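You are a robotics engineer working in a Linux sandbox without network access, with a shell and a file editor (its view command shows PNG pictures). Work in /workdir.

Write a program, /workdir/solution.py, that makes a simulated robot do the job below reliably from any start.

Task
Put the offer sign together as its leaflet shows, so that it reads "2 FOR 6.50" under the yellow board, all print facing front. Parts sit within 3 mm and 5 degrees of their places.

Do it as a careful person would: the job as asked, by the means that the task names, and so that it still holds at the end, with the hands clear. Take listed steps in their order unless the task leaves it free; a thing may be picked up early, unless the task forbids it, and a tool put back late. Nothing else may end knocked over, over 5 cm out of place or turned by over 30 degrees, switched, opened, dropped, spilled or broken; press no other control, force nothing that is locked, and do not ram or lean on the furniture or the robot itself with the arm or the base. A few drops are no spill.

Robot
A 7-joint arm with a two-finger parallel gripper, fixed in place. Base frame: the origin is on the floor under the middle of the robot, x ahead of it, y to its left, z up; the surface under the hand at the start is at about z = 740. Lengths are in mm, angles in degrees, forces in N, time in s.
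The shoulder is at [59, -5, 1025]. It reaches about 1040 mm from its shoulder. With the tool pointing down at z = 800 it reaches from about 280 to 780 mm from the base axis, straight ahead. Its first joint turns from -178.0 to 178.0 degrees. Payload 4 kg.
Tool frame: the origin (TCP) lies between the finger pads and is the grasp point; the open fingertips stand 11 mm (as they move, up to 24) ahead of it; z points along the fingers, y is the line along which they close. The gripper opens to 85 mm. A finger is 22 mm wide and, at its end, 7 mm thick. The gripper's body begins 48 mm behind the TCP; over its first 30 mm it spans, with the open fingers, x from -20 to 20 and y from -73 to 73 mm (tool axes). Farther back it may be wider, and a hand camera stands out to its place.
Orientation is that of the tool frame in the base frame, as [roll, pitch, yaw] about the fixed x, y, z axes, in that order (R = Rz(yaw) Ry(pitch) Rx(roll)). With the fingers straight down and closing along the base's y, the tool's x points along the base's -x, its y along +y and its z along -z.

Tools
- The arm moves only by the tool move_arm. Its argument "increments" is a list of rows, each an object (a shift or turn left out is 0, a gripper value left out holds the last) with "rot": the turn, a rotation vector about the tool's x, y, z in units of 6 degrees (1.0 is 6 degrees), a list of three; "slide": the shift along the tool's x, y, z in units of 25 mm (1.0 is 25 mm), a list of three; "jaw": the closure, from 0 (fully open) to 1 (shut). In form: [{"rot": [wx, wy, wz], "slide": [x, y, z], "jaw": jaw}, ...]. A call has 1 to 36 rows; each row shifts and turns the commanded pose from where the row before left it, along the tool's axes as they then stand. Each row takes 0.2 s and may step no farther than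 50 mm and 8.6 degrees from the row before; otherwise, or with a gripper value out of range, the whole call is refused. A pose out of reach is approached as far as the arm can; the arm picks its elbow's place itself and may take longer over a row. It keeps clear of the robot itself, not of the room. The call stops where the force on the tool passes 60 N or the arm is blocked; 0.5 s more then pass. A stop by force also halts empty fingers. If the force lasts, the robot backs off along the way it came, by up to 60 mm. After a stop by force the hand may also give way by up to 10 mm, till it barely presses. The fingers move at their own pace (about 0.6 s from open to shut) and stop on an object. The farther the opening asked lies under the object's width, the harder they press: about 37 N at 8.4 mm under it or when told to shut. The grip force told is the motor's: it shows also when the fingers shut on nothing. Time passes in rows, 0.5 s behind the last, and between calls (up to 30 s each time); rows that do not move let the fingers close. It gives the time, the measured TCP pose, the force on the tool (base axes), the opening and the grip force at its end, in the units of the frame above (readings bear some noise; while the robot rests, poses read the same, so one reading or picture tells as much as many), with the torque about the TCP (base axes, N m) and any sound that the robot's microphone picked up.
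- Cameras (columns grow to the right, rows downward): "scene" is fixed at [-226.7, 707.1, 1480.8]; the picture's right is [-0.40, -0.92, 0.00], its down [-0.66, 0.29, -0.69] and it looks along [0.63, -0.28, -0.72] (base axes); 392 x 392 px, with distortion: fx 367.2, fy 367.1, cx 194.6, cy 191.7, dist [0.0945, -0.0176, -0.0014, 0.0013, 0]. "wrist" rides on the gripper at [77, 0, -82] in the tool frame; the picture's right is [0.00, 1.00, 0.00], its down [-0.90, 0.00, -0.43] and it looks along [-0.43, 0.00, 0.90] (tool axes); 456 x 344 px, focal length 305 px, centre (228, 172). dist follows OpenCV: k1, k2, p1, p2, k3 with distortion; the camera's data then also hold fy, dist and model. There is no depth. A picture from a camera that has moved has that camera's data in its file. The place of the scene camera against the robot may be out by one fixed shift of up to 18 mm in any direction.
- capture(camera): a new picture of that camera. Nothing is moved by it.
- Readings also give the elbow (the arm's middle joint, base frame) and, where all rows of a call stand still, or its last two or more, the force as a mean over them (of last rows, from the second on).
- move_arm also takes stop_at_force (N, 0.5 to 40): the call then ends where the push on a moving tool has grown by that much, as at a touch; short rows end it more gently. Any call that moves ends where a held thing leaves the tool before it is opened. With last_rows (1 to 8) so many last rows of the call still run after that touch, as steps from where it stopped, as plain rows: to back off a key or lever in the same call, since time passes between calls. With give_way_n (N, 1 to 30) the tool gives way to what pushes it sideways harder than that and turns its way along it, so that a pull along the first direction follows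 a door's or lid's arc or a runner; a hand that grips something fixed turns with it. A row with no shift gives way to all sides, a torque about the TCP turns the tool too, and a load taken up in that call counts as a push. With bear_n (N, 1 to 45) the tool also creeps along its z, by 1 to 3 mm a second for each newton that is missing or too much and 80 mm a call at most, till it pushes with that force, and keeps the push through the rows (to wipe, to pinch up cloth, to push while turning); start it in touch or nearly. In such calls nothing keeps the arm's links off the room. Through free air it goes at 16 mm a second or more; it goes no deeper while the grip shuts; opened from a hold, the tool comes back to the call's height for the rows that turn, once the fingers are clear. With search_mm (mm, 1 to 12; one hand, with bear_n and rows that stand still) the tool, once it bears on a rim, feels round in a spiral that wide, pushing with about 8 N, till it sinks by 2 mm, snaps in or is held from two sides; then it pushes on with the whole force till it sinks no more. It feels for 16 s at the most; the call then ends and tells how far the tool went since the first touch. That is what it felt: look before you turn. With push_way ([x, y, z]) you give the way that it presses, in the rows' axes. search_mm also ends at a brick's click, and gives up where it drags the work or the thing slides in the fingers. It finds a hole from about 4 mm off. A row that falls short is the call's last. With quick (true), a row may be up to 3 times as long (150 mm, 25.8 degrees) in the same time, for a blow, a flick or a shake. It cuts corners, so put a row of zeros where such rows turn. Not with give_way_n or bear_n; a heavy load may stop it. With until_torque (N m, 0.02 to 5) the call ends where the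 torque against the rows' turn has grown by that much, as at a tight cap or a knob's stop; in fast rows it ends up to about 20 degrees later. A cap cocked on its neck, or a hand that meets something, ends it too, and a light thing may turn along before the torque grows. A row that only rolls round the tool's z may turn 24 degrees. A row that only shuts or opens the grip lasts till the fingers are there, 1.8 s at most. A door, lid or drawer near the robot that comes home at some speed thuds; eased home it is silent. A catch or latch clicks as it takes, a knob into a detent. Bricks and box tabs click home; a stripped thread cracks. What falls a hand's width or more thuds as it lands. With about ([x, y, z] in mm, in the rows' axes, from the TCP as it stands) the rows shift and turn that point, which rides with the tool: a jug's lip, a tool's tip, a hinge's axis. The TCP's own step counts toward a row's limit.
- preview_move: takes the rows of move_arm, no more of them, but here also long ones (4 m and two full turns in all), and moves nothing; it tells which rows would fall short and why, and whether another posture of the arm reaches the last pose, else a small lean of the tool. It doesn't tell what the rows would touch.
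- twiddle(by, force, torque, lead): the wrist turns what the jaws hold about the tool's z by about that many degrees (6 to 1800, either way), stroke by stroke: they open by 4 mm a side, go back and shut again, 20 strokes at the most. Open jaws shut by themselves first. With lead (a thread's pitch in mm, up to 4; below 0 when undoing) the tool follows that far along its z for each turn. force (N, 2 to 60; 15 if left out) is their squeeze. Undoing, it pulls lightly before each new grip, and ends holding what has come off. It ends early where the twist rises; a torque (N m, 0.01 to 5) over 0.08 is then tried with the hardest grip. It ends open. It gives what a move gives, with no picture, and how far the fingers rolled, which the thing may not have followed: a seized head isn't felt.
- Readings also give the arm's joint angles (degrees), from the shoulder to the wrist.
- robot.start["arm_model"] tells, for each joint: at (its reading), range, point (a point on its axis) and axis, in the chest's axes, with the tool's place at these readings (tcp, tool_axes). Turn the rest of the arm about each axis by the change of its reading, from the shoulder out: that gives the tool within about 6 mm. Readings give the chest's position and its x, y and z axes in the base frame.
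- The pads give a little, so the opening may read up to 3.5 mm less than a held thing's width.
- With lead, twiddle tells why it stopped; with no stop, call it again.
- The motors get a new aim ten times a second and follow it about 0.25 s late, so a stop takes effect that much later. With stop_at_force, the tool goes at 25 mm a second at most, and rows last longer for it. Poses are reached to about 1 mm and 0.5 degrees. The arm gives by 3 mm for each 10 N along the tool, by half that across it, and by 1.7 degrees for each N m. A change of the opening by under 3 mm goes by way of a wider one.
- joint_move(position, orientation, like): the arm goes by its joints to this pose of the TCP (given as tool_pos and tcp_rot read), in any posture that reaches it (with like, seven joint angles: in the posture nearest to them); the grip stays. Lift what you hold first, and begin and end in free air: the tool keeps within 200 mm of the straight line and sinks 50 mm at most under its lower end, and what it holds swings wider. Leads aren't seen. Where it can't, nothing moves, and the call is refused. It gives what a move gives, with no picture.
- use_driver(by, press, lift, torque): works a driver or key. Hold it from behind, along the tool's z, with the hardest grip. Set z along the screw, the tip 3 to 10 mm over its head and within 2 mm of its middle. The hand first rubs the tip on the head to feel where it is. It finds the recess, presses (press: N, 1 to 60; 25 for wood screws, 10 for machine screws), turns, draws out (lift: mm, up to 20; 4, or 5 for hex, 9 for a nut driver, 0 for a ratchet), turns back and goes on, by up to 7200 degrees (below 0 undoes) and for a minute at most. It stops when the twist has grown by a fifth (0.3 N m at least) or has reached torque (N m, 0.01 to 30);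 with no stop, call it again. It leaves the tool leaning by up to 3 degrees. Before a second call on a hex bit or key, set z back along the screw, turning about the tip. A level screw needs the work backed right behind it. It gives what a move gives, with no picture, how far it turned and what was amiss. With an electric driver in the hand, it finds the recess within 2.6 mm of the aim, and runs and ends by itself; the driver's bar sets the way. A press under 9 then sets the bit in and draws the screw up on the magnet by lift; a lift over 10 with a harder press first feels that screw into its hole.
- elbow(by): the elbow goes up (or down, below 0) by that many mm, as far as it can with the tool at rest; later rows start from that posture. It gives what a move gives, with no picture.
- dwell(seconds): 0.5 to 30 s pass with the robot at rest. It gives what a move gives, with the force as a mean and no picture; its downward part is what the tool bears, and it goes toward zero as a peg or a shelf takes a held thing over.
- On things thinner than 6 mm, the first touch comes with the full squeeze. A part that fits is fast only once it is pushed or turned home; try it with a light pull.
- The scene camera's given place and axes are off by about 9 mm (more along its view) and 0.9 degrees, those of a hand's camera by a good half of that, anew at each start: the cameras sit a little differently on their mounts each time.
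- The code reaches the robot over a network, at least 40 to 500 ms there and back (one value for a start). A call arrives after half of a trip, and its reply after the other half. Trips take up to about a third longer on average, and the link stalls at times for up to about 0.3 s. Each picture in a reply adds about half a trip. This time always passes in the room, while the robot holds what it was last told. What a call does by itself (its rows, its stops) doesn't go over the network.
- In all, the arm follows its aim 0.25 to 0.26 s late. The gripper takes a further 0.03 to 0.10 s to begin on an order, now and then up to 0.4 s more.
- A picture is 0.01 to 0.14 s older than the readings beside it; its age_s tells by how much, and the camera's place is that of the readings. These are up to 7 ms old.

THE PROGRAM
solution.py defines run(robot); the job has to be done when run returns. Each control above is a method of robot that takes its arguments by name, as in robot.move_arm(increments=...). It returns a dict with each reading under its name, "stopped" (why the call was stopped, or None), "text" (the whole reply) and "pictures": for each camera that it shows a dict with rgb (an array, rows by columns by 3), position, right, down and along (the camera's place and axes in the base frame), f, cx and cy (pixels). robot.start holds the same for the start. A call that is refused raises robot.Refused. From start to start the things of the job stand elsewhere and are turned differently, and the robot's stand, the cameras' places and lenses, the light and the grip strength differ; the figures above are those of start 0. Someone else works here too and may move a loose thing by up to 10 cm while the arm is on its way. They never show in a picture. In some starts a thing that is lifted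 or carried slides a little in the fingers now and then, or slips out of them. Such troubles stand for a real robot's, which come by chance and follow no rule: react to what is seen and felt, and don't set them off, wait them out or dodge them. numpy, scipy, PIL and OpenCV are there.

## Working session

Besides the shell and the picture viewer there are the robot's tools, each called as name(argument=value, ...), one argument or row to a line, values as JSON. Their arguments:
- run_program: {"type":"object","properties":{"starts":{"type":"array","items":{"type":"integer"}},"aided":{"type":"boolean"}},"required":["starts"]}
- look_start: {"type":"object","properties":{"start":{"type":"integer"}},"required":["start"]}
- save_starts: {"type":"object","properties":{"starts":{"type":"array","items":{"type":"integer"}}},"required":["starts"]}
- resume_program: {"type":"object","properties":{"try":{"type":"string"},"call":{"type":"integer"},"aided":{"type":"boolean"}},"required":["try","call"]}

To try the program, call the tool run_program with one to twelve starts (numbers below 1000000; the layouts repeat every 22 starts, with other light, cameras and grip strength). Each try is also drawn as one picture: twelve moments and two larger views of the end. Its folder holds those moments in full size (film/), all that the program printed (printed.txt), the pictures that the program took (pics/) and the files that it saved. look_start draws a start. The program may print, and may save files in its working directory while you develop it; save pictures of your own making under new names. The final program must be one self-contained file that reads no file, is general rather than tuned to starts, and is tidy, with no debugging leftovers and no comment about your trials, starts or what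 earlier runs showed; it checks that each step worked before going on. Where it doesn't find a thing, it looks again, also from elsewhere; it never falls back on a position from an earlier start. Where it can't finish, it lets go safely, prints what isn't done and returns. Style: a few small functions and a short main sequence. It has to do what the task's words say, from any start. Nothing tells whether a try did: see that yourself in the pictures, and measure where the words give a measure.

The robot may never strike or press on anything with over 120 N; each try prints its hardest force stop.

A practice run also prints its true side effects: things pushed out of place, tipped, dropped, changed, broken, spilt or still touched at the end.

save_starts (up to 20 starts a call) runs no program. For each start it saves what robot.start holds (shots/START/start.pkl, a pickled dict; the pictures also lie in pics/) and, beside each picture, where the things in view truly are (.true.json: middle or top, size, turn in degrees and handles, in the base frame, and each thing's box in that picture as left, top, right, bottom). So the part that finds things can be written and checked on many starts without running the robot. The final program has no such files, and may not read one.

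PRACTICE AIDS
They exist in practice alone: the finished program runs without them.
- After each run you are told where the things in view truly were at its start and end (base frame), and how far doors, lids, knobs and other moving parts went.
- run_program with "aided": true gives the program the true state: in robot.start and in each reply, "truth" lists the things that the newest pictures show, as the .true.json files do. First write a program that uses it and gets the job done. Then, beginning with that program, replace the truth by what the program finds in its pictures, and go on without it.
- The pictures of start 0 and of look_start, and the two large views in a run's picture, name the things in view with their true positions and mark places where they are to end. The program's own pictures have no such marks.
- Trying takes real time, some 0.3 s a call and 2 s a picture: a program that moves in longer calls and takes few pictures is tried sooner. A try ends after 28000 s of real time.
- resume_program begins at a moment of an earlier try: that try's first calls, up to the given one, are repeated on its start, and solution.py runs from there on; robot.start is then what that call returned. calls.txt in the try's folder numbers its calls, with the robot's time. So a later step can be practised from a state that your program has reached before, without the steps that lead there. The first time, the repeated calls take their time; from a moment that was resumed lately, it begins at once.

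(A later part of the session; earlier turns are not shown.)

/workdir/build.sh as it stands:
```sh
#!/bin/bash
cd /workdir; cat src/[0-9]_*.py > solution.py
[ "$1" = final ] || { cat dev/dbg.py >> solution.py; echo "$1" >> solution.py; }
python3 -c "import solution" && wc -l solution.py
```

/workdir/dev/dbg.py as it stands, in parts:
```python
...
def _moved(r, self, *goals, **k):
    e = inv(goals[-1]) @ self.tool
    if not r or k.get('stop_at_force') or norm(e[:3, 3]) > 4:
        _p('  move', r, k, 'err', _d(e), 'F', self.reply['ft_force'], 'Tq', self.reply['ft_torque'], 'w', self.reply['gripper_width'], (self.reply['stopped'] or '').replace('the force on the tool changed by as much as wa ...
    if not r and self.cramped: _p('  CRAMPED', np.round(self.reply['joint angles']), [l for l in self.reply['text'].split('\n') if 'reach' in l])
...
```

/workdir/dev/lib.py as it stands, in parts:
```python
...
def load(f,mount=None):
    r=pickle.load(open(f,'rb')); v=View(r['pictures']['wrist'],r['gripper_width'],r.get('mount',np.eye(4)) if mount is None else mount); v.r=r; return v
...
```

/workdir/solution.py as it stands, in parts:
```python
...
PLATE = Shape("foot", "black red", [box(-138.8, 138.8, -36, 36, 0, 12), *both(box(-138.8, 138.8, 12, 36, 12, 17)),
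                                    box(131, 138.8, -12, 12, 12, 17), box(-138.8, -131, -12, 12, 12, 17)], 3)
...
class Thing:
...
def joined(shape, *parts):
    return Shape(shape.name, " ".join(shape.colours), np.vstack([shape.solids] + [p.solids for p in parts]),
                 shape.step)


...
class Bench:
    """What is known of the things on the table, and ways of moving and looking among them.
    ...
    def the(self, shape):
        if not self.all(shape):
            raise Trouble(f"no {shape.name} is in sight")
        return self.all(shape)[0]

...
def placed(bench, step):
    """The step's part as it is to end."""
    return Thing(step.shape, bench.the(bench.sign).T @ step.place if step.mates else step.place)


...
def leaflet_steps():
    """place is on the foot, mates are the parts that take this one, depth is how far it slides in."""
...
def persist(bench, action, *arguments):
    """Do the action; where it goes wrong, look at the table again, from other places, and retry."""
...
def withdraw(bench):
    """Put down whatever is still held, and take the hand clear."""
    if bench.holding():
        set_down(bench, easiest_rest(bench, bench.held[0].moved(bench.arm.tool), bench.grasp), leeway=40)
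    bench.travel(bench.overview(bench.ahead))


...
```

run_program(
  starts=[520,521,522,523,524,525,526,527,528],
  aided=true,
)

```text
start 520: the program ran to its end; ended at 1628 s after 566 calls; force stops 0; side effects: none; picture: runs/040_start520/film.png
truly, at the start (base frame, mm): sign foot middle [243.0, 586.0, 771.0], turned 126.0 degrees; figure two block middle [451.0, 306.0, 765.0], turned -116.0 degrees; word block middle [236.0, 421.0, 765.0], turned 22.0 degrees; figure six block middle [341.0, 325.0, 765.0], turned -34.0 degrees; figure five block middle [18.0, 660.0, 765.0], turned 113.0 degrees; figure zero block middle [83.0, 697.0, 765.0], turned 148.0 degrees; end piece middle [209.0, 821.0, 765.0], turned 32.0 degrees; grooved post middle [473.0, 499.0, 798.0], turned -111.0 degrees; grooved post middle [521.0, 480.0, 798.0], turned -111.0 degrees; offer board middle [381.0, 683.0, 785.0], turned -56.0 degrees; figure eight block middle [122.0, 536.0, 765.0], turned -50.0 degrees
truly, at the end (base frame, mm): sign foot middle [243.0, 586.0, 771.0], turned 126.0 degrees; figure two block middle [295.0, 515.0, 777.0], turned 126.0 degrees; word block middle [268.0, 553.0, 777.0], turned 126.0 degrees; figure six block middle [238.0, 594.0, 777.0], turned 126.0 degrees; figure five block middle [215.0, 625.0, 777.0], turned 126.0 degrees; figure zero block middle [195.0, 653.0, 777.0], turned 126.0 degrees; end piece middle [176.0, 678.0, 777.0], turned 126.0 degrees; grooved post middle [314.0, 490.0, 824.0], turned 127.0 degrees; grooved post middle [174.0, 682.0, 824.0], turned -54.0 degrees; offer board middle [381.0, 683.0, 785.0], turned -56.0 degrees; figure eight block middle [122.0, 536.0, 765.0], turned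 -50.0 degrees; card holder middle [380.0, 683.0, 751.0], turned -56.0 degrees
truly, parts that move: brown mailer left inner wall turns from 90 (shut) to 0 (open) degrees: 0 at the start, 0 to 0 on the way, 0 at the end; brown mailer left wall top turns from 90 (shut) to 0 (open) degrees: 0 at the start, 0 to 0 on the way, 0 at the end; brown mailer left back ear turns from 90 (shut) to 0 (open) degrees: 0 at the start, 0 to 0 on the way, 0 at the end; brown mailer left outer wall turns from 90 (shut) to 0 (open) degrees: -0 at the start, -0 to -0 on the way, -0 at the end
Setback: the arm stopped on its way (out of reach).
Setback: the part "right post" is not to be found.
Setback: the part "right post" is not to be found.
Setback: the part "right post" is not to be found.
Setback: the part "right post" is not to be found.
Setback: the part "right post" is not to be found.
Not in place: ['right post', 'board']. Reason: the part "right post" is not to be found.

start 521: the program ran to its end; ended at 906 s after 338 calls; force stops 0; side effects: none; picture: runs/040_start521/film.png
truly, at the start (base frame, mm): sign foot middle [258.0, 534.0, 771.0], turned 134.0 degrees; figure two block middle [374.0, 325.0, 765.0], turned 60.0 degrees; word block middle [432.0, 230.0, 765.0], turned 171.0 degrees; figure six block middle [349.0, 582.0, 765.0], turned -24.0 degrees; figure five block middle [230.0, 794.0, 765.0], turned 126.0 degrees; figure zero block middle [-2.0, 635.0, 765.0], turned 63.0 degrees; end piece middle [286.0, 673.0, 765.0], turned -174.0 degrees; grooved post middle [462.0, 492.0, 798.0], turned -160.0 degrees; grooved post middle [479.0, 443.0, 798.0], turned -160.0 degrees; offer board middle [393.0, 666.0, 785.0], turned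 -42.0 degrees; pen carton middle [523.0, 205.0, 749.0], turned 44.0 degrees; figure three block middle [447.0, 387.0, 765.0], turned -40.0 degrees; index tab carton middle [636.0, 311.0, 749.0], turned 49.0 degrees; brown mailer left inner wall middle [618.0, 153.0, 741.0], turned to 0.0 degrees (shut 90.0, open 0.0); post holder middle [470.0, 468.0, 755.0], turned -70.0 degrees; brown mailer left wall top middle [642.0, 130.0, 741.0], turned to 0.0 degrees (shut 90.0, open 0.0)
truly, at the end (base frame, mm): sign foot middle [257.0, 534.0, 771.0], turned 134.0 degrees; figure two block middle [318.0, 470.0, 777.0], turned 134.0 degrees; word block middle [286.0, 503.0, 777.0], turned 134.0 degrees; figure six block middle [250.0, 540.0, 777.0], turned 134.0 degrees; figure five block middle [223.0, 568.0, 777.0], turned 134.0 degrees; figure zero block middle [199.0, 593.0, 777.0], turned 134.0 degrees; end piece middle [178.0, 615.0, 777.0], turned 134.0 degrees; grooved post middle [174.0, 619.0, 824.0], turned -46.0 degrees; grooved post middle [340.0, 448.0, 824.0], turned 134.0 degrees; offer board middle [257.0, 534.0, 853.0], turned 134.0 degrees; figure eight block middle [122.0, 536.0, 765.0], turned -50.0 degrees; card holder middle [402.0, 671.0, 751.0], turned -43.0 degrees
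truly, parts that move: brown mailer left inner wall turns from 90 (shut) to 0 (open) degrees: 0 at the start, 0 to 0 on the way, 0 at the end; brown mailer left wall top turns from 90 (shut) to 0 (open) degrees: 0 at the start, 0 to 0 on the way, 0 at the end; brown mailer left outer wall turns from 90 (shut) to 0 (open) degrees: -0 at the start, -0 to -0 on the way, -0 at the end; brown mailer left front ear turns from 90 (shut) to 0 (open) degrees: -0 at the start, -0 to -0 on the way, -0 at the end; brown mailer left back ear turns from 90 (shut) to 0 (open) degrees: 0 at the start, 0 to 0 on the way, 0 at the end

start 522: the program ran to its end; ended at 779 s after 315 calls; force stops 0; side effects: none; picture: runs/040_start522/film.png
truly, at the start (base frame, mm): sign foot middle [260.0, -507.0, 771.0], turned -139.0 degrees; figure two block middle [69.0, -536.0, 765.0], turned 44.0 degrees; word block middle [22.0, -634.0, 765.0], turned 145.0 degrees; figure six block middle [-103.0, -667.0, 765.0], turned -117.0 degrees; figure five block middle [480.0, -462.0, 765.0], turned 129.0 degrees; figure zero block middle [552.0, -415.0, 765.0], turned 102.0 degrees; end piece middle [156.0, -488.0, 765.0], turned 112.0 degrees; grooved post middle [193.0, -718.0, 798.0], turned 107.0 degrees; grooved post middle [144.0, -734.0, 798.0], turned 107.0 degrees; offer board middle [345.0, -593.0, 785.0], turned -120.0 degrees; figure eight block middle [218.0, -370.0, 765.0], turned -140.0 degrees; arm sleeve pack middle [516.0, 191.0, 981.0], turned -51.0 degrees
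truly, at the end (base frame, mm): sign foot middle [260.0, -507.0, 771.0], turned -139.0 degrees; figure two block middle [326.0, -449.0, 777.0], turned -138.0 degrees; word block middle [291.0, -480.0, 777.0], turned -138.0 degrees; figure six block middle [253.0, -514.0, 777.0], turned -138.0 degrees; figure five block middle [223.0, -540.0, 777.0], turned -138.0 degrees; figure zero block middle [198.0, -562.0, 777.0], turned -139.0 degrees; end piece middle [175.0, -583.0, 777.0], turned -138.0 degrees; grooved post middle [171.0, -586.0, 824.0], turned 42.0 degrees; grooved post middle [349.0, -428.0, 824.0], turned -139.0 degrees; offer board middle [260.0, -507.0, 853.0], turned -138.0 degrees; card holder middle [344.0, -593.0, 751.0], turned -120.0 degrees; sign leaflet middle [482.0, -713.0, 873.0], turned -136.0 degrees; figure eight block middle [218.0, -370.0, 765.0], turned -140.0 degrees; post holder middle [169.0, -726.0, 755.0], turned -163.0 degrees
truly, parts that move: brown mailer left inner wall turns from 90 (shut) to 0 (open) degrees: 0 at the start, 0 to 0 on the way, 0 at the end

start 523: the program ran to its end; ended at 1465 s after 482 calls; force stops 0; side effects: none; picture: runs/040_start523/film.png
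truly, at the start (base frame, mm): sign foot middle [332.0, 463.0, 771.0], turned -41.0 degrees; figure two block middle [211.0, 435.0, 765.0], turned 82.0 degrees; word block middle [9.0, 541.0, 765.0], turned -125.0 degrees; figure six block middle [327.0, 263.0, 765.0], turned 48.0 degrees; figure five block middle [173.0, 678.0, 765.0], turned 16.0 degrees; figure zero block middle [95.0, 604.0, 765.0], turned -61.0 degrees; end piece middle [263.0, 738.0, 765.0], turned -2.0 degrees; grooved post middle [507.0, 469.0, 798.0], turned -154.0 degrees; grooved post middle [530.0, 423.0, 798.0], turned -154.0 degrees; offer board middle [371.0, 616.0, 785.0], turned -46.0 degrees; figure eight block middle [122.0, 465.0, 765.0], turned -50.0 degrees
truly, at the end (base frame, mm): sign foot middle [332.0, 463.0, 771.0], turned -41.0 degrees; figure two block middle [266.0, 522.0, 777.0], turned -41.0 degrees; word block middle [300.0, 491.0, 777.0], turned -41.0 degrees; figure six block middle [339.0, 457.0, 777.0], turned -42.0 degrees; figure five block middle [368.0, 431.0, 777.0], turned -41.0 degrees; figure zero block middle [394.0, 409.0, 777.0], turned -41.0 degrees; end piece middle [418.0, 388.0, 777.0], turned -41.0 degrees; grooved post middle [421.0, 385.0, 824.0], turned 139.0 degrees; grooved post middle [243.0, 542.0, 824.0], turned -41.0 degrees; offer board middle [332.0, 464.0, 853.0], turned -41.0 degrees; card holder middle [370.0, 616.0, 751.0], turned -47.0 degrees; post holder middle [519.0, 445.0, 755.0], turned -64.0 degrees; sign leaflet middle [627.0, 655.0, 873.0], turned -45.0 degrees; figure three block middle [447.0, 316.0, 765.0], turned -40.0 degrees
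truly, parts that move: brown mailer left inner wall turns from 90 (shut) to 0 (open) degrees: 0 at the start, 0 to 0 on the way, 0 at the end; brown mailer left wall top turns from 90 (shut) to 0 (open) degrees: 0 at the start, 0 to 0 on the way, 0 at the end; brown mailer left back ear turns from 90 (shut) to 0 (open) degrees: 0 at the start, 0 to 0 on the way, 0 at the end; brown mailer left outer wall turns from 90 (shut) to 0 (open) degrees: -0 at the start, -0 to -0 on the way, -0 at the end; brown mailer left front ear turns from 90 (shut) to 0 (open) degrees: -0 at the start, -0 to -0 on the way, -0 at the end
Setback: the arm stopped on its way (stopped in row 7: the held thing left the tool; the commanded pose is now the measured one).
Setback: the arm stopped on its way (stopped in row 14: the held thing left the tool; the commanded pose is now the measured one).

start 524: the program ran to its end; ended at 886 s after 321 calls; force stops 0; side effects: none; picture: runs/040_start524/film.png
truly, at the start (base frame, mm): sign foot middle [298.0, 526.0, 771.0], turned -46.0 degrees; figure two block middle [348.0, 331.0, 765.0], turned 12.0 degrees; word block middle [190.0, 358.0, 765.0], turned -111.0 degrees; figure six block middle [235.0, 427.0, 765.0], turned 139.0 degrees; figure five block middle [-2.0, 569.0, 765.0], turned -125.0 degrees; figure zero block middle [330.0, 740.0, 765.0], turned -148.0 degrees; end piece middle [210.0, 699.0, 765.0], turned 5.0 degrees; grooved post middle [532.0, 480.0, 798.0], turned -159.0 degrees; grooved post middle [551.0, 432.0, 798.0], turned -159.0 degrees; offer board middle [372.0, 584.0, 785.0], turned -45.0 degrees; figure eight block middle [122.0, 465.0, 765.0], turned -50.0 degrees; card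 holder middle [371.0, 583.0, 751.0], turned -45.0 degrees; figure three block middle [447.0, 316.0, 765.0], turned -40.0 degrees
truly, at the end (base frame, mm): sign foot middle [298.0, 526.0, 771.0], turned -46.0 degrees; figure two block middle [237.0, 590.0, 777.0], turned -46.0 degrees; word block middle [269.0, 557.0, 777.0], turned -46.0 degrees; figure six block middle [304.0, 520.0, 777.0], turned -46.0 degrees; figure five block middle [331.0, 492.0, 777.0], turned -46.0 degrees; figure zero block middle [355.0, 467.0, 777.0], turned -46.0 degrees; end piece middle [377.0, 445.0, 777.0], turned -46.0 degrees; grooved post middle [380.0, 441.0, 824.0], turned 134.0 degrees; grooved post middle [216.0, 612.0, 824.0], turned -46.0 degrees; offer board middle [299.0, 526.0, 853.0], turned -46.0 degrees; card holder middle [373.0, 585.0, 751.0], turned -45.0 degrees; sign leaflet middle [521.0, 757.0, 873.0], turned -43.0 degrees; figure eight block middle [122.0, 465.0, 765.0], turned -50.0 degrees
truly, parts that move: brown mailer left inner wall turns from 90 (shut) to 0 (open) degrees: 0 at the start, 0 to 0 on the way, 0 at the end; brown mailer left wall top turns from 90 (shut) to 0 (open) degrees: 0 at the start, 0 to 0 on the way, 0 at the end; brown mailer left back ear turns from 90 (shut) to 0 (open) degrees: 0 at the start, 0 to 0 on the way, 0 at the end; brown mailer left outer wall turns from 90 (shut) to 0 (open) degrees: -0 at the start, -0 to -0 on the way, -0 at the end

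start 525: the program ran to its end; ended at 911 s after 366 calls; force stops 0; side effects: none; picture: runs/040_start525/film.png
truly, at the start (base frame, mm): sign foot middle [353.0, 455.0, 771.0], turned -46.0 degrees; figure two block middle [261.0, 294.0, 765.0], turned -52.0 degrees; word block middle [396.0, 191.0, 765.0], turned -40.0 degrees; figure six block middle [316.0, 340.0, 765.0], turned -171.0 degrees; figure five block middle [163.0, 514.0, 765.0], turned 82.0 degrees; figure zero block middle [101.0, 564.0, 765.0], turned -54.0 degrees; end piece middle [235.0, 712.0, 765.0], turned -129.0 degrees; grooved post middle [556.0, 365.0, 798.0], turned -100.0 degrees; grooved post middle [607.0, 356.0, 798.0], turned -100.0 degrees; offer board middle [421.0, 526.0, 785.0], turned -42.0 degrees; figure eight block middle [158.0, 430.0, 765.0], turned -50.0 degrees; card holder middle [420.0, 525.0, 751.0], turned -42.0 degrees
truly, at the end (base frame, mm): sign foot middle [353.0, 455.0, 771.0], turned -46.0 degrees; figure two block middle [292.0, 519.0, 777.0], turned -46.0 degrees; word block middle [324.0, 486.0, 777.0], turned -46.0 degrees; figure six block middle [360.0, 449.0, 777.0], turned -46.0 degrees; figure five block middle [387.0, 421.0, 777.0], turned -46.0 degrees; figure zero block middle [411.0, 397.0, 777.0], turned -46.0 degrees; end piece middle [432.0, 374.0, 777.0], turned -46.0 degrees; grooved post middle [435.0, 371.0, 824.0], turned 134.0 degrees; grooved post middle [271.0, 540.0, 824.0], turned -46.0 degrees; offer board middle [353.0, 455.0, 853.0], turned -46.0 degrees; sign leaflet middle [562.0, 630.0, 873.0], turned -41.0 degrees; card holder middle [422.0, 527.0, 751.0], turned -42.0 degrees
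truly, parts that move: brown mailer left inner wall turns from 90 (shut) to 0 (open) degrees: 0 at the start, 0 to 0 on the way, 0 at the end; brown mailer left wall top turns from 90 (shut) to 0 (open) degrees: 0 at the start, 0 to 0 on the way, 0 at the end; brown mailer left outer wall turns from 90 (shut) to 0 (open) degrees: -0 at the start, -0 to -0 on the way, -0 at the end; brown mailer left back ear turns from 90 (shut) to 0 (open) degrees: 0 at the start, 0 to 0 on the way, 0 at the end

start 526: the program ran to its end; ended at 931 s after 352 calls; force stops 0; side effects: none; picture: runs/040_start526/film.png
truly, at the start (base frame, mm): sign foot middle [280.0, 463.0, 771.0], turned -44.0 degrees; figure two block middle [174.0, 308.0, 765.0], turned 161.0 degrees; word block middle [383.0, 113.0, 765.0], turned -10.0 degrees; figure six block middle [590.0, 425.0, 765.0], turned 118.0 degrees; figure five block middle [60.0, 504.0, 765.0], turned -135.0 degrees; figure zero block middle [126.0, 656.0, 765.0], turned 27.0 degrees; end piece middle [261.0, 366.0, 765.0], turned -166.0 degrees; grooved post middle [462.0, 313.0, 798.0], turned -107.0 degrees; grooved post middle [512.0, 298.0, 798.0], turned -107.0 degrees; offer board middle [390.0, 488.0, 785.0], turned -52.0 degrees; figure eight block middle [122.0, 394.0, 765.0], turned -50.0 degrees; card holder middle [389.0, 488.0, 751.0], turned -52.0 degrees; figure three block middle [447.0, 246.0, 765.0], turned -40.0 degrees; post holder middle [487.0, 306.0, 755.0], turned -17.0 degrees; sign leaflet middle [442.0, 690.0, 873.0], turned -51.0 degrees
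truly, at the end (base frame, mm): sign foot middle [280.0, 463.0, 771.0], turned -44.0 degrees; figure two block middle [217.0, 524.0, 777.0], turned -44.0 degrees; word block middle [250.0, 492.0, 777.0], turned -44.0 degrees; figure six block middle [287.0, 457.0, 777.0], turned -44.0 degrees; figure five block middle [315.0, 429.0, 777.0], turned -44.0 degrees; figure zero block middle [339.0, 406.0, 777.0], turned -44.0 degrees; end piece middle [361.0, 384.0, 777.0], turned -44.0 degrees; grooved post middle [365.0, 381.0, 824.0], turned 136.0 degrees; grooved post middle [195.0, 546.0, 824.0], turned -44.0 degrees; offer board middle [280.0, 464.0, 853.0], turned -44.0 degrees; sign leaflet middle [442.0, 690.0, 873.0], turned -51.0 degrees; card holder middle [389.0, 488.0, 751.0], turned -52.0 degrees
truly, parts that move: brown mailer left inner wall turns from 90 (shut) to 0 (open) degrees: 0 at the start, 0 to 0 on the way, 0 at the end; brown mailer left back ear turns from 90 (shut) to 0 (open) degrees: 0 at the start, 0 to 0 on the way, 0 at the end; brown mailer left wall top turns from 90 (shut) to 0 (open) degrees: 0 at the start, 0 to 0 on the way, 0 at the end; brown mailer left outer wall turns from 90 (shut) to 0 (open) degrees: -0 at the start, -0 to -0 on the way, -0 at the end

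start 527: the program ran to its end; ended at 836 s after 326 calls; force stops 0; side effects: none; picture: runs/040_start527/film.png
truly, at the start (base frame, mm): sign foot middle [336.0, 561.0, 771.0], turned -42.0 degrees; figure two block middle [272.0, 402.0, 765.0], turned -123.0 degrees; word block middle [60.0, 603.0, 765.0], turned -102.0 degrees; figure six block middle [241.0, 482.0, 765.0], turned 123.0 degrees; figure five block middle [239.0, 765.0, 765.0], turned 132.0 degrees; figure zero block middle [95.0, 678.0, 765.0], turned -180.0 degrees; end piece middle [150.0, 598.0, 765.0], turned 115.0 degrees; grooved post middle [487.0, 426.0, 798.0], turned -128.0 degrees; grooved post middle [528.0, 394.0, 798.0], turned -128.0 degrees; offer board middle [410.0, 643.0, 785.0], turned -48.0 degrees; figure three block middle [483.0, 352.0, 765.0], turned -40.0 degrees; post holder middle [507.0, 410.0, 755.0], turned -38.0 degrees; figure eight block middle [158.0, 500.0, 765.0], turned -50.0 degrees; card holder middle [409.0, 642.0, 751.0], turned -48.0 degrees; pen carton middle [559.0, 170.0, 749.0], turned 44.0 degrees
truly, at the end (base frame, mm): sign foot middle [336.0, 562.0, 771.0], turned -42.0 degrees; figure two block middle [271.0, 621.0, 777.0], turned -42.0 degrees; word block middle [305.0, 589.0, 777.0], turned -42.0 degrees; figure six block middle [343.0, 555.0, 777.0], turned -42.0 degrees; figure five block middle [372.0, 529.0, 777.0], turned -42.0 degrees; figure zero block middle [397.0, 505.0, 777.0], turned -42.0 degrees; end piece middle [421.0, 484.0, 777.0], turned -42.0 degrees; grooved post middle [424.0, 481.0, 824.0], turned 138.0 degrees; grooved post middle [248.0, 642.0, 824.0], turned -42.0 degrees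; offer board middle [336.0, 562.0, 853.0], turned -42.0 degrees; card holder middle [409.0, 643.0, 751.0], turned -49.0 degrees; figure eight block middle [158.0, 500.0, 765.0], turned -50.0 degrees
truly, parts that move: brown mailer left inner wall turns from 90 (shut) to 0 (open) degrees: 0 at the start, 0 to 0 on the way, 0 at the end; brown mailer left outer wall turns from 90 (shut) to 0 (open) degrees: -0 at the start, -0 to -0 on the way, -0 at the end; brown mailer left back ear turns from 90 (shut) to 0 (open) degrees: 0 at the start, 0 to 0 on the way, 0 at the end; brown mailer left front ear turns from 90 (shut) to 0 (open) degrees: -0 at the start, -0 to -0 on the way, -0 at the end; brown mailer left wall top turns from 90 (shut) to 0 (open) degrees: 0 at the start, 0 to 0 on the way, 0 at the end

start 528: the program ran to its end; ended at 957 s after 319 calls; force stops 0; side effects: none; picture: runs/040_start528/film.png
truly, at the start (base frame, mm): sign foot middle [332.0, 477.0, 771.0], turned -47.0 degrees; figure two block middle [219.0, 327.0, 765.0], turned -30.0 degrees; word block middle [214.0, 633.0, 765.0], turned 27.0 degrees; figure six block middle [576.0, 226.0, 765.0], turned -29.0 degrees; figure five block middle [445.0, 593.0, 765.0], turned 152.0 degrees; figure zero block middle [317.0, 328.0, 765.0], turned -178.0 degrees; end piece middle [99.0, 563.0, 765.0], turned -49.0 degrees; grooved post middle [556.0, 491.0, 798.0], turned -136.0 degrees; grooved post middle [592.0, 454.0, 798.0], turned -136.0 degrees; offer board middle [432.0, 512.0, 785.0], turned -44.0 degrees; figure eight block middle [158.0, 430.0, 765.0], turned -50.0 degrees; card holder middle [432.0, 511.0, 751.0], turned -44.0 degrees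; figure three block middle [483.0, 281.0, 765.0], turned -40.0 degrees
truly, at the end (base frame, mm): sign foot middle [332.0, 477.0, 771.0], turned -47.0 degrees; figure two block middle [272.0, 542.0, 777.0], turned -47.0 degrees; word block middle [303.0, 508.0, 777.0], turned -47.0 degrees; figure six block middle [338.0, 470.0, 777.0], turned -47.0 degrees; figure five block middle [364.0, 442.0, 777.0], turned -47.0 degrees; figure zero block middle [387.0, 416.0, 777.0], turned -47.0 degrees; end piece middle [409.0, 393.0, 777.0], turned -47.0 degrees; grooved post middle [252.0, 564.0, 824.0], turned -47.0 degrees; grooved post middle [412.0, 390.0, 824.0], turned 133.0 degrees; offer board middle [332.0, 477.0, 853.0], turned -47.0 degrees; card holder middle [433.0, 512.0, 751.0], turned -44.0 degrees; sign leaflet middle [530.0, 745.0, 873.0], turned -48.0 degrees; figure eight block middle [158.0, 430.0, 765.0], turned -50.0 degrees
truly, parts that move: brown mailer left inner wall turns from 90 (shut) to 0 (open) degrees: 0 at the start, 0 to 0 on the way, 0 at the end; brown mailer left wall top turns from 90 (shut) to 0 (open) degrees: 0 at the start, 0 to 0 on the way, 0 at the end; brown mailer left back ear turns from 90 (shut) to 0 (open) degrees: 0 at the start, 0 to 0 on the way, 0 at the end; brown mailer left outer wall turns from 90 (shut) to 0 (open) degrees: -0 at the start, -0 to -0 on the way, -0 at the end
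```

```bash
cd /workdir && for d in runs/040_*; do echo "== $d $(grep DROPS $d/log.txt)"; sed -n '/DONE right post/,$p' $d/log.txt | grep -B1 --no-group-separator "STRAIGHTEN" | grep track; sed -n '/DONE right post/,$p' $d/log.txt | grep "INJECT\|TRUE\|STRAIGHT\|CHECK\|TROUBLE\|CRAMP\|'step': 1.2, 'stop_at_force': 2.5\|'step': 1, " | sed "s/'stop_at_force'/f/; s/\.0//g; s/('sign ', [^)]*), //" | cut -c1-230 | head -24; done
```

```text
== runs/040_start520 DROPS ['lean']
INJECTED lean
  move True {'step': 1, f: 10} err [-0.9  0.2 -0.2] [-0.3  0.2  0.1] F [-0.6, -0.2, -0.3] Tq [05, 04, 01] w 14.1  call 291
  CRAMPED [ 83.  76.   7.   2.  -3. 105.  44.] ['out of reach, approached as far as the arm can: row 1 (row 1: joint 4 at its end (1 is at the shoulder); short by 7 mm and 0 degrees)']
TROUBLE the arm stopped on its way (out of reach) call 293
TROUBLE the part "right post" is not to be found call 347
TROUBLE the part "right post" is not to be found call 402
TROUBLE the part "right post" is not to be found call 454
TROUBLE the part "right post" is not to be found call 507
TROUBLE the part "right post" is not to be found call 564
TROUBLE the part "right post" is not to be found call 564
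== runs/040_start521 DROPS ['missR']
    track post 0.73 [ 0.3  0.5 -0. ] [-0.  -0.1 -0. ]
INJECTED missR
  move False {'step': 1.2, f: 2.5} err [  0.5  -0.4 -14.9] [ 0.   0.4 -0.1] F [-1.1, 1, -0.5] Tq [07, 09, 01] w 2.9 stopped in row 11: touch call 318
  move True {'step': 1.2, f: 2.5} err [0.1 0.7 0.6] [0.1 0.  0.2] F [0.7, -0.1, 0.2] Tq [-02, 0, 02] w 2.9  call 324
  CHECK board 0.79 [-0.   0.2  1.8] [-0.2 -0.   0.2]
  TRUE [('end p', [178, 615, 777], 134, 0), ('groov', [174, 619, 824], -46, 0), ('groov', [340, 448, 824], 134, 0), ('offer', [257, 534, 853], 134, 0)]
  STRAIGHTEN False
== runs/040_start522 DROPS ['missL']
    track post 0.75 [ 0.1 -0.5 -0. ] [ 0.  -0.1 -0. ]
INJECTED missL
  move False {'step': 1.2, f: 2.5} err [  0.1   1.2 -18.6] [ 0.   0.6 -0.2] F [-0.2, 0, -0.2] Tq [02, -05, -01] w 2.8 stopped in row 7: touch call 293
  move True {'step': 1.2, f: 2.5} err [ 0.9  0.3 -1.3] [-0.1  0.2 -0.1] F [0.3, 0.8, -0.3] Tq [-04, 02, 0] w 2.8  call 300
  CHECK board 0.85 [ 0.1 -0.7  2. ] [-0.1 -0.   0.2]
  TRUE [('end p', [175, -583, 777], -138, 0), ('groov', [171, -586, 824], 42, 0), ('groov', [349, -428, 824], -139, 0), ('offer', [260, -507, 853], -138, 0)]
  STRAIGHTEN False
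== runs/040_start523 DROPS ['missR']
    track post 0.61 [ 0.5 -0.9 -0. ] [0.  0.2 0. ]
INJECTED missR
  move False {'step': 1.2, f: 2.5} err [ -0.6   0.3 -19.6] [-0.  -0.2 -0.1] F [0.1, 0.5, 0.8] Tq [-03, -04, 01] w 2.5 stopped in row 6: touch call 454
  move True {'step': 1.2, f: 2.5} err [-0.  -0.4 -1.9] [0.2 0.3 0.2] F [0.9, 0, 0.4] Tq [01, 03, -01] w 2.5  call 460
  CHECK board 0.76 [-0.5  0.2  1.1] [ 0.4 -0.1  0.2]
  TRUE [('end p', [418, 388, 777], -41, 0), ('groov', [421, 385, 824], 139, 0), ('groov', [243, 542, 824], -41, 0), ('offer', [332, 464, 853], -41, 0)]
  STRAIGHTEN False
== runs/040_start524 DROPS ['missR']
    track post 0.84 [ 0.8 -0.3 -0. ] [ 0. -0.  0.]
INJECTED missR
  move False {'step': 1.2, f: 2.5} err [ -0.3  -0.3 -19.2] [-0.2 -0.3 -0.1] F [-0.7, -0.5, 0.3] Tq [-0.12, -09, -01] w 2.7 stopped in row 7: touch call 298
  move True {'step': 1.2, f: 2.5} err [ 0.6 -1.  -1.8] [0.1 0.1 0. ] F [0.2, -0.3, -1] Tq [-01, -02, -01] w 2.7  call 304
  CHECK board 0.91 [0.3 0.3 1.1] [ 0.1  0.  -0.1]
  TRUE [('end p', [377, 445, 777], -46, 0), ('groov', [380, 441, 824], 134, 0), ('groov', [216, 612, 824], -46, 0), ('offer', [299, 526, 853], -46, 0)]
  STRAIGHTEN False
== runs/040_start525 DROPS ['missL']
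    track post 0.69 [ 0.8 -0.7 -0. ] [-0.   0.1 -0. ]
INJECTED missL
  move False {'step': 1.2, f: 2.5} err [  0.6  -0.8 -19.3] [ 0.1 -0.2 -0.1] F [0.6, 0.5, 0.2] Tq [-09, -0.14, 0] w 2.9 stopped in row 6: touch call 343
  move True {'step': 1.2, f: 2.5} err [-0.3 -0.3  0.5] [-0.1 -0.3 -0. ] F [-0.5, -0.3, -1.1] Tq [0, 0, -01] w 2.9  call 349
  CHECK board 0.84 [0.4 0.4 0.6] [ 0.7  0.2 -0.1]
  TRUE [('end p', [432, 374, 777], -46, 0), ('groov', [435, 371, 824], 134, 0), ('groov', [271, 540, 824], -46, 0), ('offer', [353, 455, 853], -46, 0)]
  STRAIGHTEN False
== runs/040_start526 DROPS ['missR']
    track post 0.66 [ 1.2 -0.5 -0. ] [0. 0. 0.]
INJECTED missR
  move False {'step': 1.2, f: 2.5} err [  0.3   0.8 -20. ] [-0.2 -0.   0. ] F [-0.2, -0.1, 0.2] Tq [-03, -03, 0] w 2.8 stopped in row 7: touch call 331
  move True {'step': 1.2, f: 2.5} err [ 1.  -1.   0.1] [ 0.  -0.1 -0.1] F [0.3, -0.4, -0.5] Tq [0, -02, 0] w 2.8  call 337
  CHECK board 0.88 [-0.8  0.4  1.2] [0.5 0.1 0.1]
  TRUE [('end p', [361, 384, 777], -44, 0), ('groov', [365, 381, 824], 136, 0), ('groov', [195, 546, 824], -44, 0), ('offer', [280, 464, 853], -44, 0)]
  STRAIGHTEN False
== runs/040_start527 DROPS ['lean']
    track post 0.82 [ 0.2 -0.3 -0. ] [ 0.  -0.1  0. ]
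INJECTED lean
  move True {'step': 1, f: 10} err [-0.7 -0.2  0.2] [ 0.   0.2 -0.1] F [-1.7, 0.1, -0.6] Tq [-05, 02, 01] w 14  call 288
  TRUE [('end p', [421, 484, 777], -42, 0), ('groov', [424, 481, 824], 138, 0), ('groov', [248, 642, 824], -42, 0), ('offer', [410, 643, 785], -48, 1)]
  move True {'step': 1.2, f: 2.5} err [-1.6 -0.5 -0.9] [ 0.1 -0.  -0.2] F [-0.3, -0.4, -0.1] Tq [01, -01, -03] w 3  call 308
  CHECK board 0.82 [-0.3  0.3  2. ] [ 0.3  0.  -0.1]
  TRUE [('end p', [421, 484, 777], -42, 0), ('groov', [424, 481, 824], 138, 0), ('groov', [248, 642, 824], -42, 0), ('offer', [336, 562, 853], -42, 0)]
  STRAIGHTEN False
== runs/040_start528 DROPS ['missL']
    track post 0.73 [ 1.2 -0.6 -0. ] [-0.   0.1 -0. ]
INJECTED missL
  move False {'step': 1.2, f: 2.5} err [  0.3   0.3 -19.8] [-0.2  0.1  0.1] F [-0.4, 0.4, 0.8] Tq [07, 05, 0] w 2.8 stopped in row 7: touch call 296
  move True {'step': 1.2, f: 2.5} err [-0.1 -0.5  0.3] [-0.1 -0.1  0. ] F [0, 0.4, 0.5] Tq [03, 02, -03] w 2.8  call 302
  CHECK board 0.86 [-0.2  0.9  0.8] [ 0.4  0.2 -0. ]
  TRUE [('end p', [409, 393, 777], -47, 0), ('groov', [252, 564, 824], -47, 0), ('groov', [412, 390, 824], 133, 0), ('offer', [332, 477, 853], -47, 0)]
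  STRAIGHTEN False
```

```bash
cd /workdir && ls dev shots | head -80 | tr '\n' ' '; python3 - <<'EOF'
import pickle,glob,numpy as np
s=pickle.load(open(sorted(glob.glob('/workdir/shots/21/start.pkl')+glob.glob('/workdir/shots/*/start.pkl'))[0],'rb'))
am={k:np.array(v).tolist() for k,v in s['arm_model'].items()}
open('/workdir/dev/res505.py','w').write('''
def _run(robot):
    st = {**robot.move_arm(increments=[{}]), 'arm_model': %r}
    st['pictures'] = robot.capture(camera='scene')['pictures']
    robot.start = st
    bench = Bench(robot); steps = list(leaflet_steps())
    bench.seated += [Thing(s.shape, s.place) for s in steps]
    bench.sign = joined(PLATE, *bench.seated); bench.heading = np.array([0.7, -0.7, 0])
    persist(bench, Bench.calibrate)
    sign = bench.the(bench.sign); bench.seated.pop(); bench.sign = sign.shape = joined(PLATE, *bench.seated)
    bench.left = placed(bench, steps[-1])
    persist(bench, set_in, steps[-1]); withdraw(bench)
''' % am)
EOF
./build.sh && cat dev/res505.py >> solution.py
```

```text
dev: ba.py base.py brief.sh c1.py c10.py c11.py c12.py c13.py c14.py c15.py c16.py c17.py c18.py c2.py c3.py c4.py c5.py c6.py c7.py c8.py c9.py chk.py dabs.py dbg.py drops.py ed.py geo.py geo2.py kin.py lib.py masks.py measure.py pecks.py peek.py plan.py r334.py raw.py real.py sheet.py show.py slides.py surveys.py t1.py t10.py t11.py t12.py t13.py t14.py t2.py t3.py t4.py t5.py t6.py t7.py t8.py t9.py vis0.py vs.py x1.py  shots: 0 1 10 11 12 13 14 15 16 17 18 19 2 20 21 3 4 5 1608 solution.py
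```

resume_program(
  try="035_start505",
  call=416,
  aided=true,
)

```text
start 505: the program ran to its end; ended at 1568 s after 201 calls; force stops 0; side effects: none; picture: runs/041_start505/film.png
truly, at the start (base frame, mm): sign foot middle [336.0, 561.0, 771.0], turned -42.0 degrees; figure two block middle [272.0, 402.0, 765.0], turned -123.0 degrees; word block middle [60.0, 603.0, 765.0], turned -102.0 degrees; figure six block middle [241.0, 482.0, 765.0], turned 123.0 degrees; figure five block middle [239.0, 765.0, 765.0], turned 132.0 degrees; figure zero block middle [95.0, 678.0, 765.0], turned -180.0 degrees; end piece middle [150.0, 598.0, 765.0], turned 115.0 degrees; grooved post middle [487.0, 426.0, 798.0], turned -128.0 degrees; grooved post middle [528.0, 394.0, 798.0], turned -128.0 degrees; offer board middle [410.0, 643.0, 785.0], turned -48.0 degrees; figure eight block middle [158.0, 500.0, 765.0], turned -50.0 degrees; figure three block middle [483.0, 352.0, 765.0], turned -40.0 degrees; post holder middle [507.0, 410.0, 755.0], turned -38.0 degrees; card holder middle [409.0, 642.0, 751.0], turned -48.0 degrees; pen carton middle [559.0, 170.0, 749.0], turned 44.0 degrees
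truly, at the end (base frame, mm): sign foot middle [299.0, 630.0, 771.0], turned -44.0 degrees; figure two block middle [235.0, 691.0, 777.0], turned -44.0 degrees; word block middle [268.0, 659.0, 777.0], turned -43.0 degrees; figure six block middle [305.0, 624.0, 777.0], turned -44.0 degrees; figure five block middle [333.0, 597.0, 777.0], turned -44.0 degrees; figure zero block middle [358.0, 573.0, 777.0], turned -44.0 degrees; end piece middle [380.0, 552.0, 777.0], turned -44.0 degrees; grooved post middle [213.0, 712.0, 824.0], turned -44.0 degrees; grooved post middle [384.0, 549.0, 824.0], turned 136.0 degrees; offer board middle [222.0, 543.0, 741.0], turned -29.0 degrees; card holder middle [411.0, 644.0, 751.0], turned -49.0 degrees; figure eight block middle [158.0, 500.0, 765.0], turned -50.0 degrees; sign leaflet middle [519.0, 805.0, 873.0], turned -55.0 degrees; post holder middle [507.0, 413.0, 755.0], turned -38.0 degrees; figure three block middle [483.0, 351.0, 765.0], turned -40.0 degrees
truly, parts that move: brown mailer left inner wall turns from 90 (shut) to 0 (open) degrees: 0 at the start, 0 to 0 on the way, 0 at the end; brown mailer left wall top turns from 90 (shut) to 0 (open) degrees: 0 at the start, 0 to 0 on the way, 0 at the end; brown mailer left lid wing turns from 90 (shut) to 0 (open) degrees: 0 at the start, 0 to 0 on the way, 0 at the end; brown mailer left outer wall turns from 90 (shut) to 0 (open) degrees: -0 at the start, -0 to -0 on the way, -0 at the end; brown mailer left front ear turns from 90 (shut) to 0 (open) degrees: -0 at the start, -0 to -0 on the way, -0 at the end; brown mailer left back ear turns from 90 (shut) to 0 (open) degrees: 0 at the start, 0 to 0 on the way, 0 at the end
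Setback: the pictures of the foot do not agree.
Setback: the pictures of the foot do not agree.
Setback: the pictures of the foot do not agree.
Setback: the pictures of the foot do not agree.
Setback: the pictures of the foot do not agree.
Setback: the pictures of the foot do not agree.
EXC Trouble(Trouble('the pictures of the foot do not agree'))
```

```bash
cd /workdir && cut -c1-260 runs/041_start505/log.txt | grep -v "pic \|elbow" | tail -40
```

```text
  EXTRA move_arm 31 {'heard': 'thud'}
TROUBLE the pictures of the foot do not agree call 35
  move True {'stop_at_force': 15} err [-0.3 -0.   0.4] [-0.1  0.1 -0.1] F [-0.2, 0.9, -0.1] Tq [-0.04, 0.02, -0.03] w 84.8  call 37
SURVEY foot [294. 626.] -44 0.57; stand [410. 635.] 131 0.83; leaflet [527. 790.] -54 0.00; rack [501. 410.] -38 0.80; block34 [476. 349.] -40 0.81; block44 [158. 492.] -50 0.76
MOUNT [ -2.3   6.  -22.4] [ 0.4 -0.2  0.8] score 0.22 foot [291.7 630.2 740. ] [  0.    0.  -44.8]
MOUNT [-4.8 17.9 -4.2] [2.3 1.1 0.8] score 0.21 foot [294.2 631.4 740. ] [  0.    0.  135.4]
TROUBLE the pictures of the foot do not agree call 68
  move True {'stop_at_force': 15} err [-0.2 -0.2  0.8] [-0.  -0.2 -0. ] F [1.5, 1.0, 0.2] Tq [0.01, 0.02, 0.01] w 84.8  call 70
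SURVEY foot [302. 622.] -44 0.61; stand [410. 635.] 131 0.82; leaflet [526. 790.] -53 0.00; rack [501. 410.] -38 0.79; block34 [476. 349.] -40 0.79; block44 [158. 493.] -50 0.77
MOUNT [-6.2  9.1 -2.2] [0.7 1.2 0.4] score 0.23 foot [301.1 627.6 740. ] [  0.   0. -44.]
MOUNT [-4.5 11.8 -7. ] [ 1.1  0.4 -0.7] score 0.21 foot [298.2 628.6 740. ] [  0.    0.  137.2]
TROUBLE the pictures of the foot do not agree call 102
  move True {'stop_at_force': 15} err [0.2 0.3 0.2] [ 0.1 -0.  -0.2] F [-0.2, 0.9, 0.1] Tq [-0.01, 0.02, 0.0] w 84.8  call 104
SURVEY foot [302. 621.] -44 0.66; stand [415. 635.] 132 0.82; leaflet [522. 787.] -54 0.00; rack [502. 410.] 142 0.79; block34 [488. 342.] -40 0.81; block44 [160. 490.] -50 0.76
MOUNT [ 6.  15.4  8. ] [ 2.3 -1.3  1.1] score 0.29 foot [297.  630.6 740. ] [  0.    0.  -44.8]
MOUNT [-1.4 19.3 -4.5] [3.  0.  0.5] score 0.27 foot [295.5 630.8 740. ] [  0.    0.  135.9]
TROUBLE the pictures of the foot do not agree call 135
  move True {'stop_at_force': 15} err [ 0.4 -0.2  0. ] [-0.2  0.  -0.1] F [0.2, 1.2, 0.1] Tq [0.01, -0.02, 0.01] w 84.8  call 137
SURVEY foot [301. 621.] -44 0.66; stand [414. 635.] 132 0.84; leaflet [524. 789.] -53 0.00; rack [505. 404.] -38 0.79; block34 [488. 342.] -40 0.82; block44 [158. 493.] -50 0.75
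MOUNT [-1.3 20.5 -3.8] [ 3.   0.1 -1.3] score 0.25 foot [298.2 628.3 740. ] [  0.    0.  -42.2]
MOUNT [ 5.8 16.8 -1.5] [ 2.8 -1.3 -1.2] score 0.25 foot [295.7 631.5 740. ] [  0.    0.  137.3]
TROUBLE the pictures of the foot do not agree call 169
  move True {'stop_at_force': 15} err [-0.2 -0.1  0.4] [ 0. -0.  0.] F [-0.6, -0.3, -0.5] Tq [-0.01, -0.01, -0.02] w 84.8  call 171
SURVEY foot [301. 621.] -44 0.67; stand [414. 635.] 132 0.83; leaflet [524. 789.] -53 0.00; rack [504. 404.] -38 0.79; block34 [488. 342.] -40 0.82; block44 [157. 493.] -50 0.74
MOUNT [-4.  17.4 -4.2] [ 2.4  0.3 -0.7] score 0.27 foot [297.5 628.6 740. ] [  0.    0.  -43.1]
MOUNT [ 5.6 15.7 -5.7] [ 2.1 -1.  -3. ] score 0.24 foot [298.  627.5 740. ] [  0.    0.  139.2]
TROUBLE the pictures of the foot do not agree call 201
TROUBLE the pictures of the foot do not agree call 201
Traceback (most recent call last):
  File "solution.py", line 1555, in run
    try: _run(_Robot(robot))
         ~~~~^^^^^^^^^^^^^^^
  File "solution.py", line 1617, in _run
    persist(bench, Bench.calibrate)
    ~~~~~~~^^^^^^^^^^^^^^^^^^^^^^^^
  File "solution.py", line 1441, in persist
    raise Trouble(last)
<run_path>.Trouble: the pictures of the foot do not agree

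END cpu 120 pics 90 calls 201 rss 415
```

```bash
cd /workdir && cut -c1-260 runs/041_start505/log.txt | head -32; sed -n '/^def find(/,$p' src/2_vision.py; cat dev/r334.py | head -40
```

```text
  move True {'stop_at_force': 15} err [ 0.1 -0.   0. ] [-0. -0.  0.] F [-1.0, -0.1, -0.5] Tq [-0.02, -0.03, -0.01] w 84.8  call 4
  [pic 1 call 6 t=1114] q [ 24.  23.  25.  65. -13.  70.   9.]
  [pic 2 call 8 t=1116] q [31. 23. 21. 65. -9. 89.  7.]
  [pic 3 call 10 t=1118] q [ 39.  23.  19.  65. -10.  70.   6.]
  [pic 4 call 12 t=1121] q [46. 22. 14. 65. -6. 89.  5.]
  [pic 5 call 14 t=1124] q [54. 23. 12. 65. -6. 69.  4.]
  [pic 6 call 16 t=1126] q [61. 22.  8. 65. -3. 88.  3.]
  [pic 7 call 18 t=1129] q [68. 22.  3. 65. -2. 69.  1.]
  [pic 8 call 20 t=1131] q [76. 22.  1. 65. -0. 88.  0.]
  [pic 9 call 22 t=1134] q [83. 23. -3. 65.  2. 69. -1.]
SURVEY foot [274. 632.] -50 0.50; stand [411. 635.] 131 0.85; leaflet [527. 789.] -53 0.00; rack [501. 411.] 142 0.79; block44 [156. 491.] -50 0.83; block34 [476. 349.] -40 0.79
  [pic 10 call 24 t=1155] q [  77.   51.   28.   42.  -23.   90. -122.]
  [pic 11 call 26 t=1160] q [ 63.  57.   3.  28. -15.  93.  -8.]
  [pic 12 call 28 t=1163] q [82. 58.  9. 26.  4. 94. 12.]
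  [pic 13 call 30 t=1168] q [ 70.  51. -14.  40.  12.  88. 128.]
MOUNT [-4.2  8.2 -4.6] [ 0.7 -0.7  0.8] score 0.21 foot [293.3 636.7 740. ] [  0.    0.  -48.2]
MOUNT [-5.3 11.7 -8.2] [ 1.  -0.1 -0.1] score 0.21 foot [293.2 637.1 740. ] [  0.    0.  133.1]
  EXTRA move_arm 31 {'heard': 'thud'}
  [pic 14 call 32 t=1178] q [106.  66.  35.  43.   0.  69. -63.]
  elbow [ 98.  64.  11.  42.  24.  71. -73.] 
  [pic 15 call 35 t=1181] q [ 92.  65.   8.  32.  15.  78. -80.]
TROUBLE the pictures of the foot do not agree call 35
  move True {'stop_at_force': 15} err [-0.3 -0.   0.4] [-0.1  0.1 -0.1] F [-0.2, 0.9, -0.1] Tq [-0.04, 0.02, -0.03] w 84.8  call 37
  [pic 16 call 40 t=1194] q [17. 23. 11. 64. -6. 70.  4.]
  [pic 17 call 42 t=1196] q [24. 22.  7. 65. -3. 89.  3.]
  [pic 18 call 44 t=1199] q [31. 23.  4. 64. -2. 70.  2.]
  [pic 19 call 46 t=1202] q [39. 23.  2. 64. -1. 89.  1.]
  [pic 20 call 48 t=1204] q [46. 23. -2. 64.  0. 69.  0.]
  [pic 21 call 50 t=1207] q [53. 22. -5. 65.  2. 89. -2.]
  [pic 22 call 52 t=1209] q [60. 23. -9. 65.  5. 69. -3.]
  [pic 23 call 54 t=1212] q [ 68.  23. -10.  64.   4.  90.  -3.]
  [pic 24 call 56 t=1214] q [ 75.  23. -14.  64.   7.  69.  -4.]
def find(views, shapes, count, others, heading=(0, 0, 0)):
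    """Up to count things of these shapes, each taken from the picture that shows it best."""
    found, guesses = [], [(thing.score + 0.3 * sample(view.free, view.project(thing.points)[None]).mean(), thing)
                          for view in views for thing in detect(view, shapes, others)
                          if thing.score > SURE and thing.T[:3, 0] @ heading >= 0]
    for _, thing in sorted(guesses, key=lambda guess: -guess[0]):
        if overlap(thing, others + found) < 0.03:
            found.append(thing)
    return found[:count]


def fit_mount(views, foot, others):
    """Fit the foot and the camera's mount together, from pictures that show the whole foot."""
    seen = []
    for view in views:
        view.mount, guess, masks = pose(), foot, {view: colour_mask(view, foot.shape, ())}
        for span in (24, 8):
            guess = match_outline(masks, guess, (span, span, span / 2, 0, 0, span / 8), 3)
        seen.append(track(view, guess, (5, 5, 9, 0, 0, 1.5), others))
    terms = np.vstack([np.c_[np.eye(3)[:, :2], -view.given[:3, :3]] for view in views])
    answer = np.linalg.lstsq(terms, np.concatenate([t.centre - foot.centre for t in seen]), rcond=None)[0]
    for view in views:
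        view.mount = pose(answer[2:])
    foot = on_table(foot.shape, foot.centre[:2] + answer[:2], spin(bearing(sum(t.T[:, 0] for t in seen))))
    return fit(foot, views, foot.T, flat(9, 2), others, (6, 5, 4, 3), (9, 9, 9, 0.6, 0.6, 0.6)), views[0].mount
import sys,json,glob; sys.path.insert(0,'/workdir')
from solution import *
from PIL import Image
np.set_printoptions(precision=2,suppress=True)
R='/workdir/runs/031_start334/pics/'
def V(n,opening=85,mount=pose()):
    d=json.load(open(R+'%03d_wrist.json'%n)); d['rgb']=np.array(Image.open(R+'%03d_wrist.png'%n).convert('RGB')); return View(d,opening,mount)
ns=[int(f[-14:-11]) for f in sorted(glob.glob(R+'*wrist.json'))]
foot=Thing(FOOT,pose((310,491,740),(0,0,-59)))
views=[V(n) for n in ns[10:16]]
foot,views[0].mount=fit_mount(views[:4],foot,[])
foot=fit(foot,views,foot.T,flat(5,1),[],(5,4,3,2,2),(5,5,5,.6,.6,.6)); M=views[0].mount
print(foot.T[:3,3],bearing(foot.T[:,0]),foot.score,M[:3,3],turn_of(M))
steps=list(leaflet_steps()); st=steps[1]
sign=Thing(joined(PLATE,TOWER_ON_FOOT,Thing(steps[0].shape,steps[0].place)),foot.T)
vs=[V(130,85,M),V(135,85,M)]; place=foot.T@st.place
for x in (-2,0,2,4,6,8,10,14,18):
    p=fit(Thing(st.shape,place@pose((x,0,0))),vs,place@pose(st.shape.centre),(2,1,2,1,1,1),[sign],(4,3,2))
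    print(x,'%.2f'%p.score,(inv(place)@p.T)[:3,3],turn_of(inv(place)@p.T))
v=V(116,22,M); g=grasps(st.shape)[0]; h=Thing(st.shape,inv(g.T)).moved(v.tool)
s=track(v,h,(10,.3,16,.2,6,.2),frame=v.tool); print('in hand',s.score,(inv(h.T)@s.T)[:3,3],turn_of(inv(h.T)@s.T), 'rel place',(inv(place)@s.T)[:3,3])
for x in (-6,-3,0,3,6):
  for z in (-6,0,6):
    s=fit(Thing(st.shape,h.T@pose((x,0,z))),[v],v.tool,(10,.3,16,.2,6,.2)); print(x,z,'%.2f'%s.score,(inv(h.T)@s.T)[:3,3],turn_of(inv(h.T)@s.T))
```

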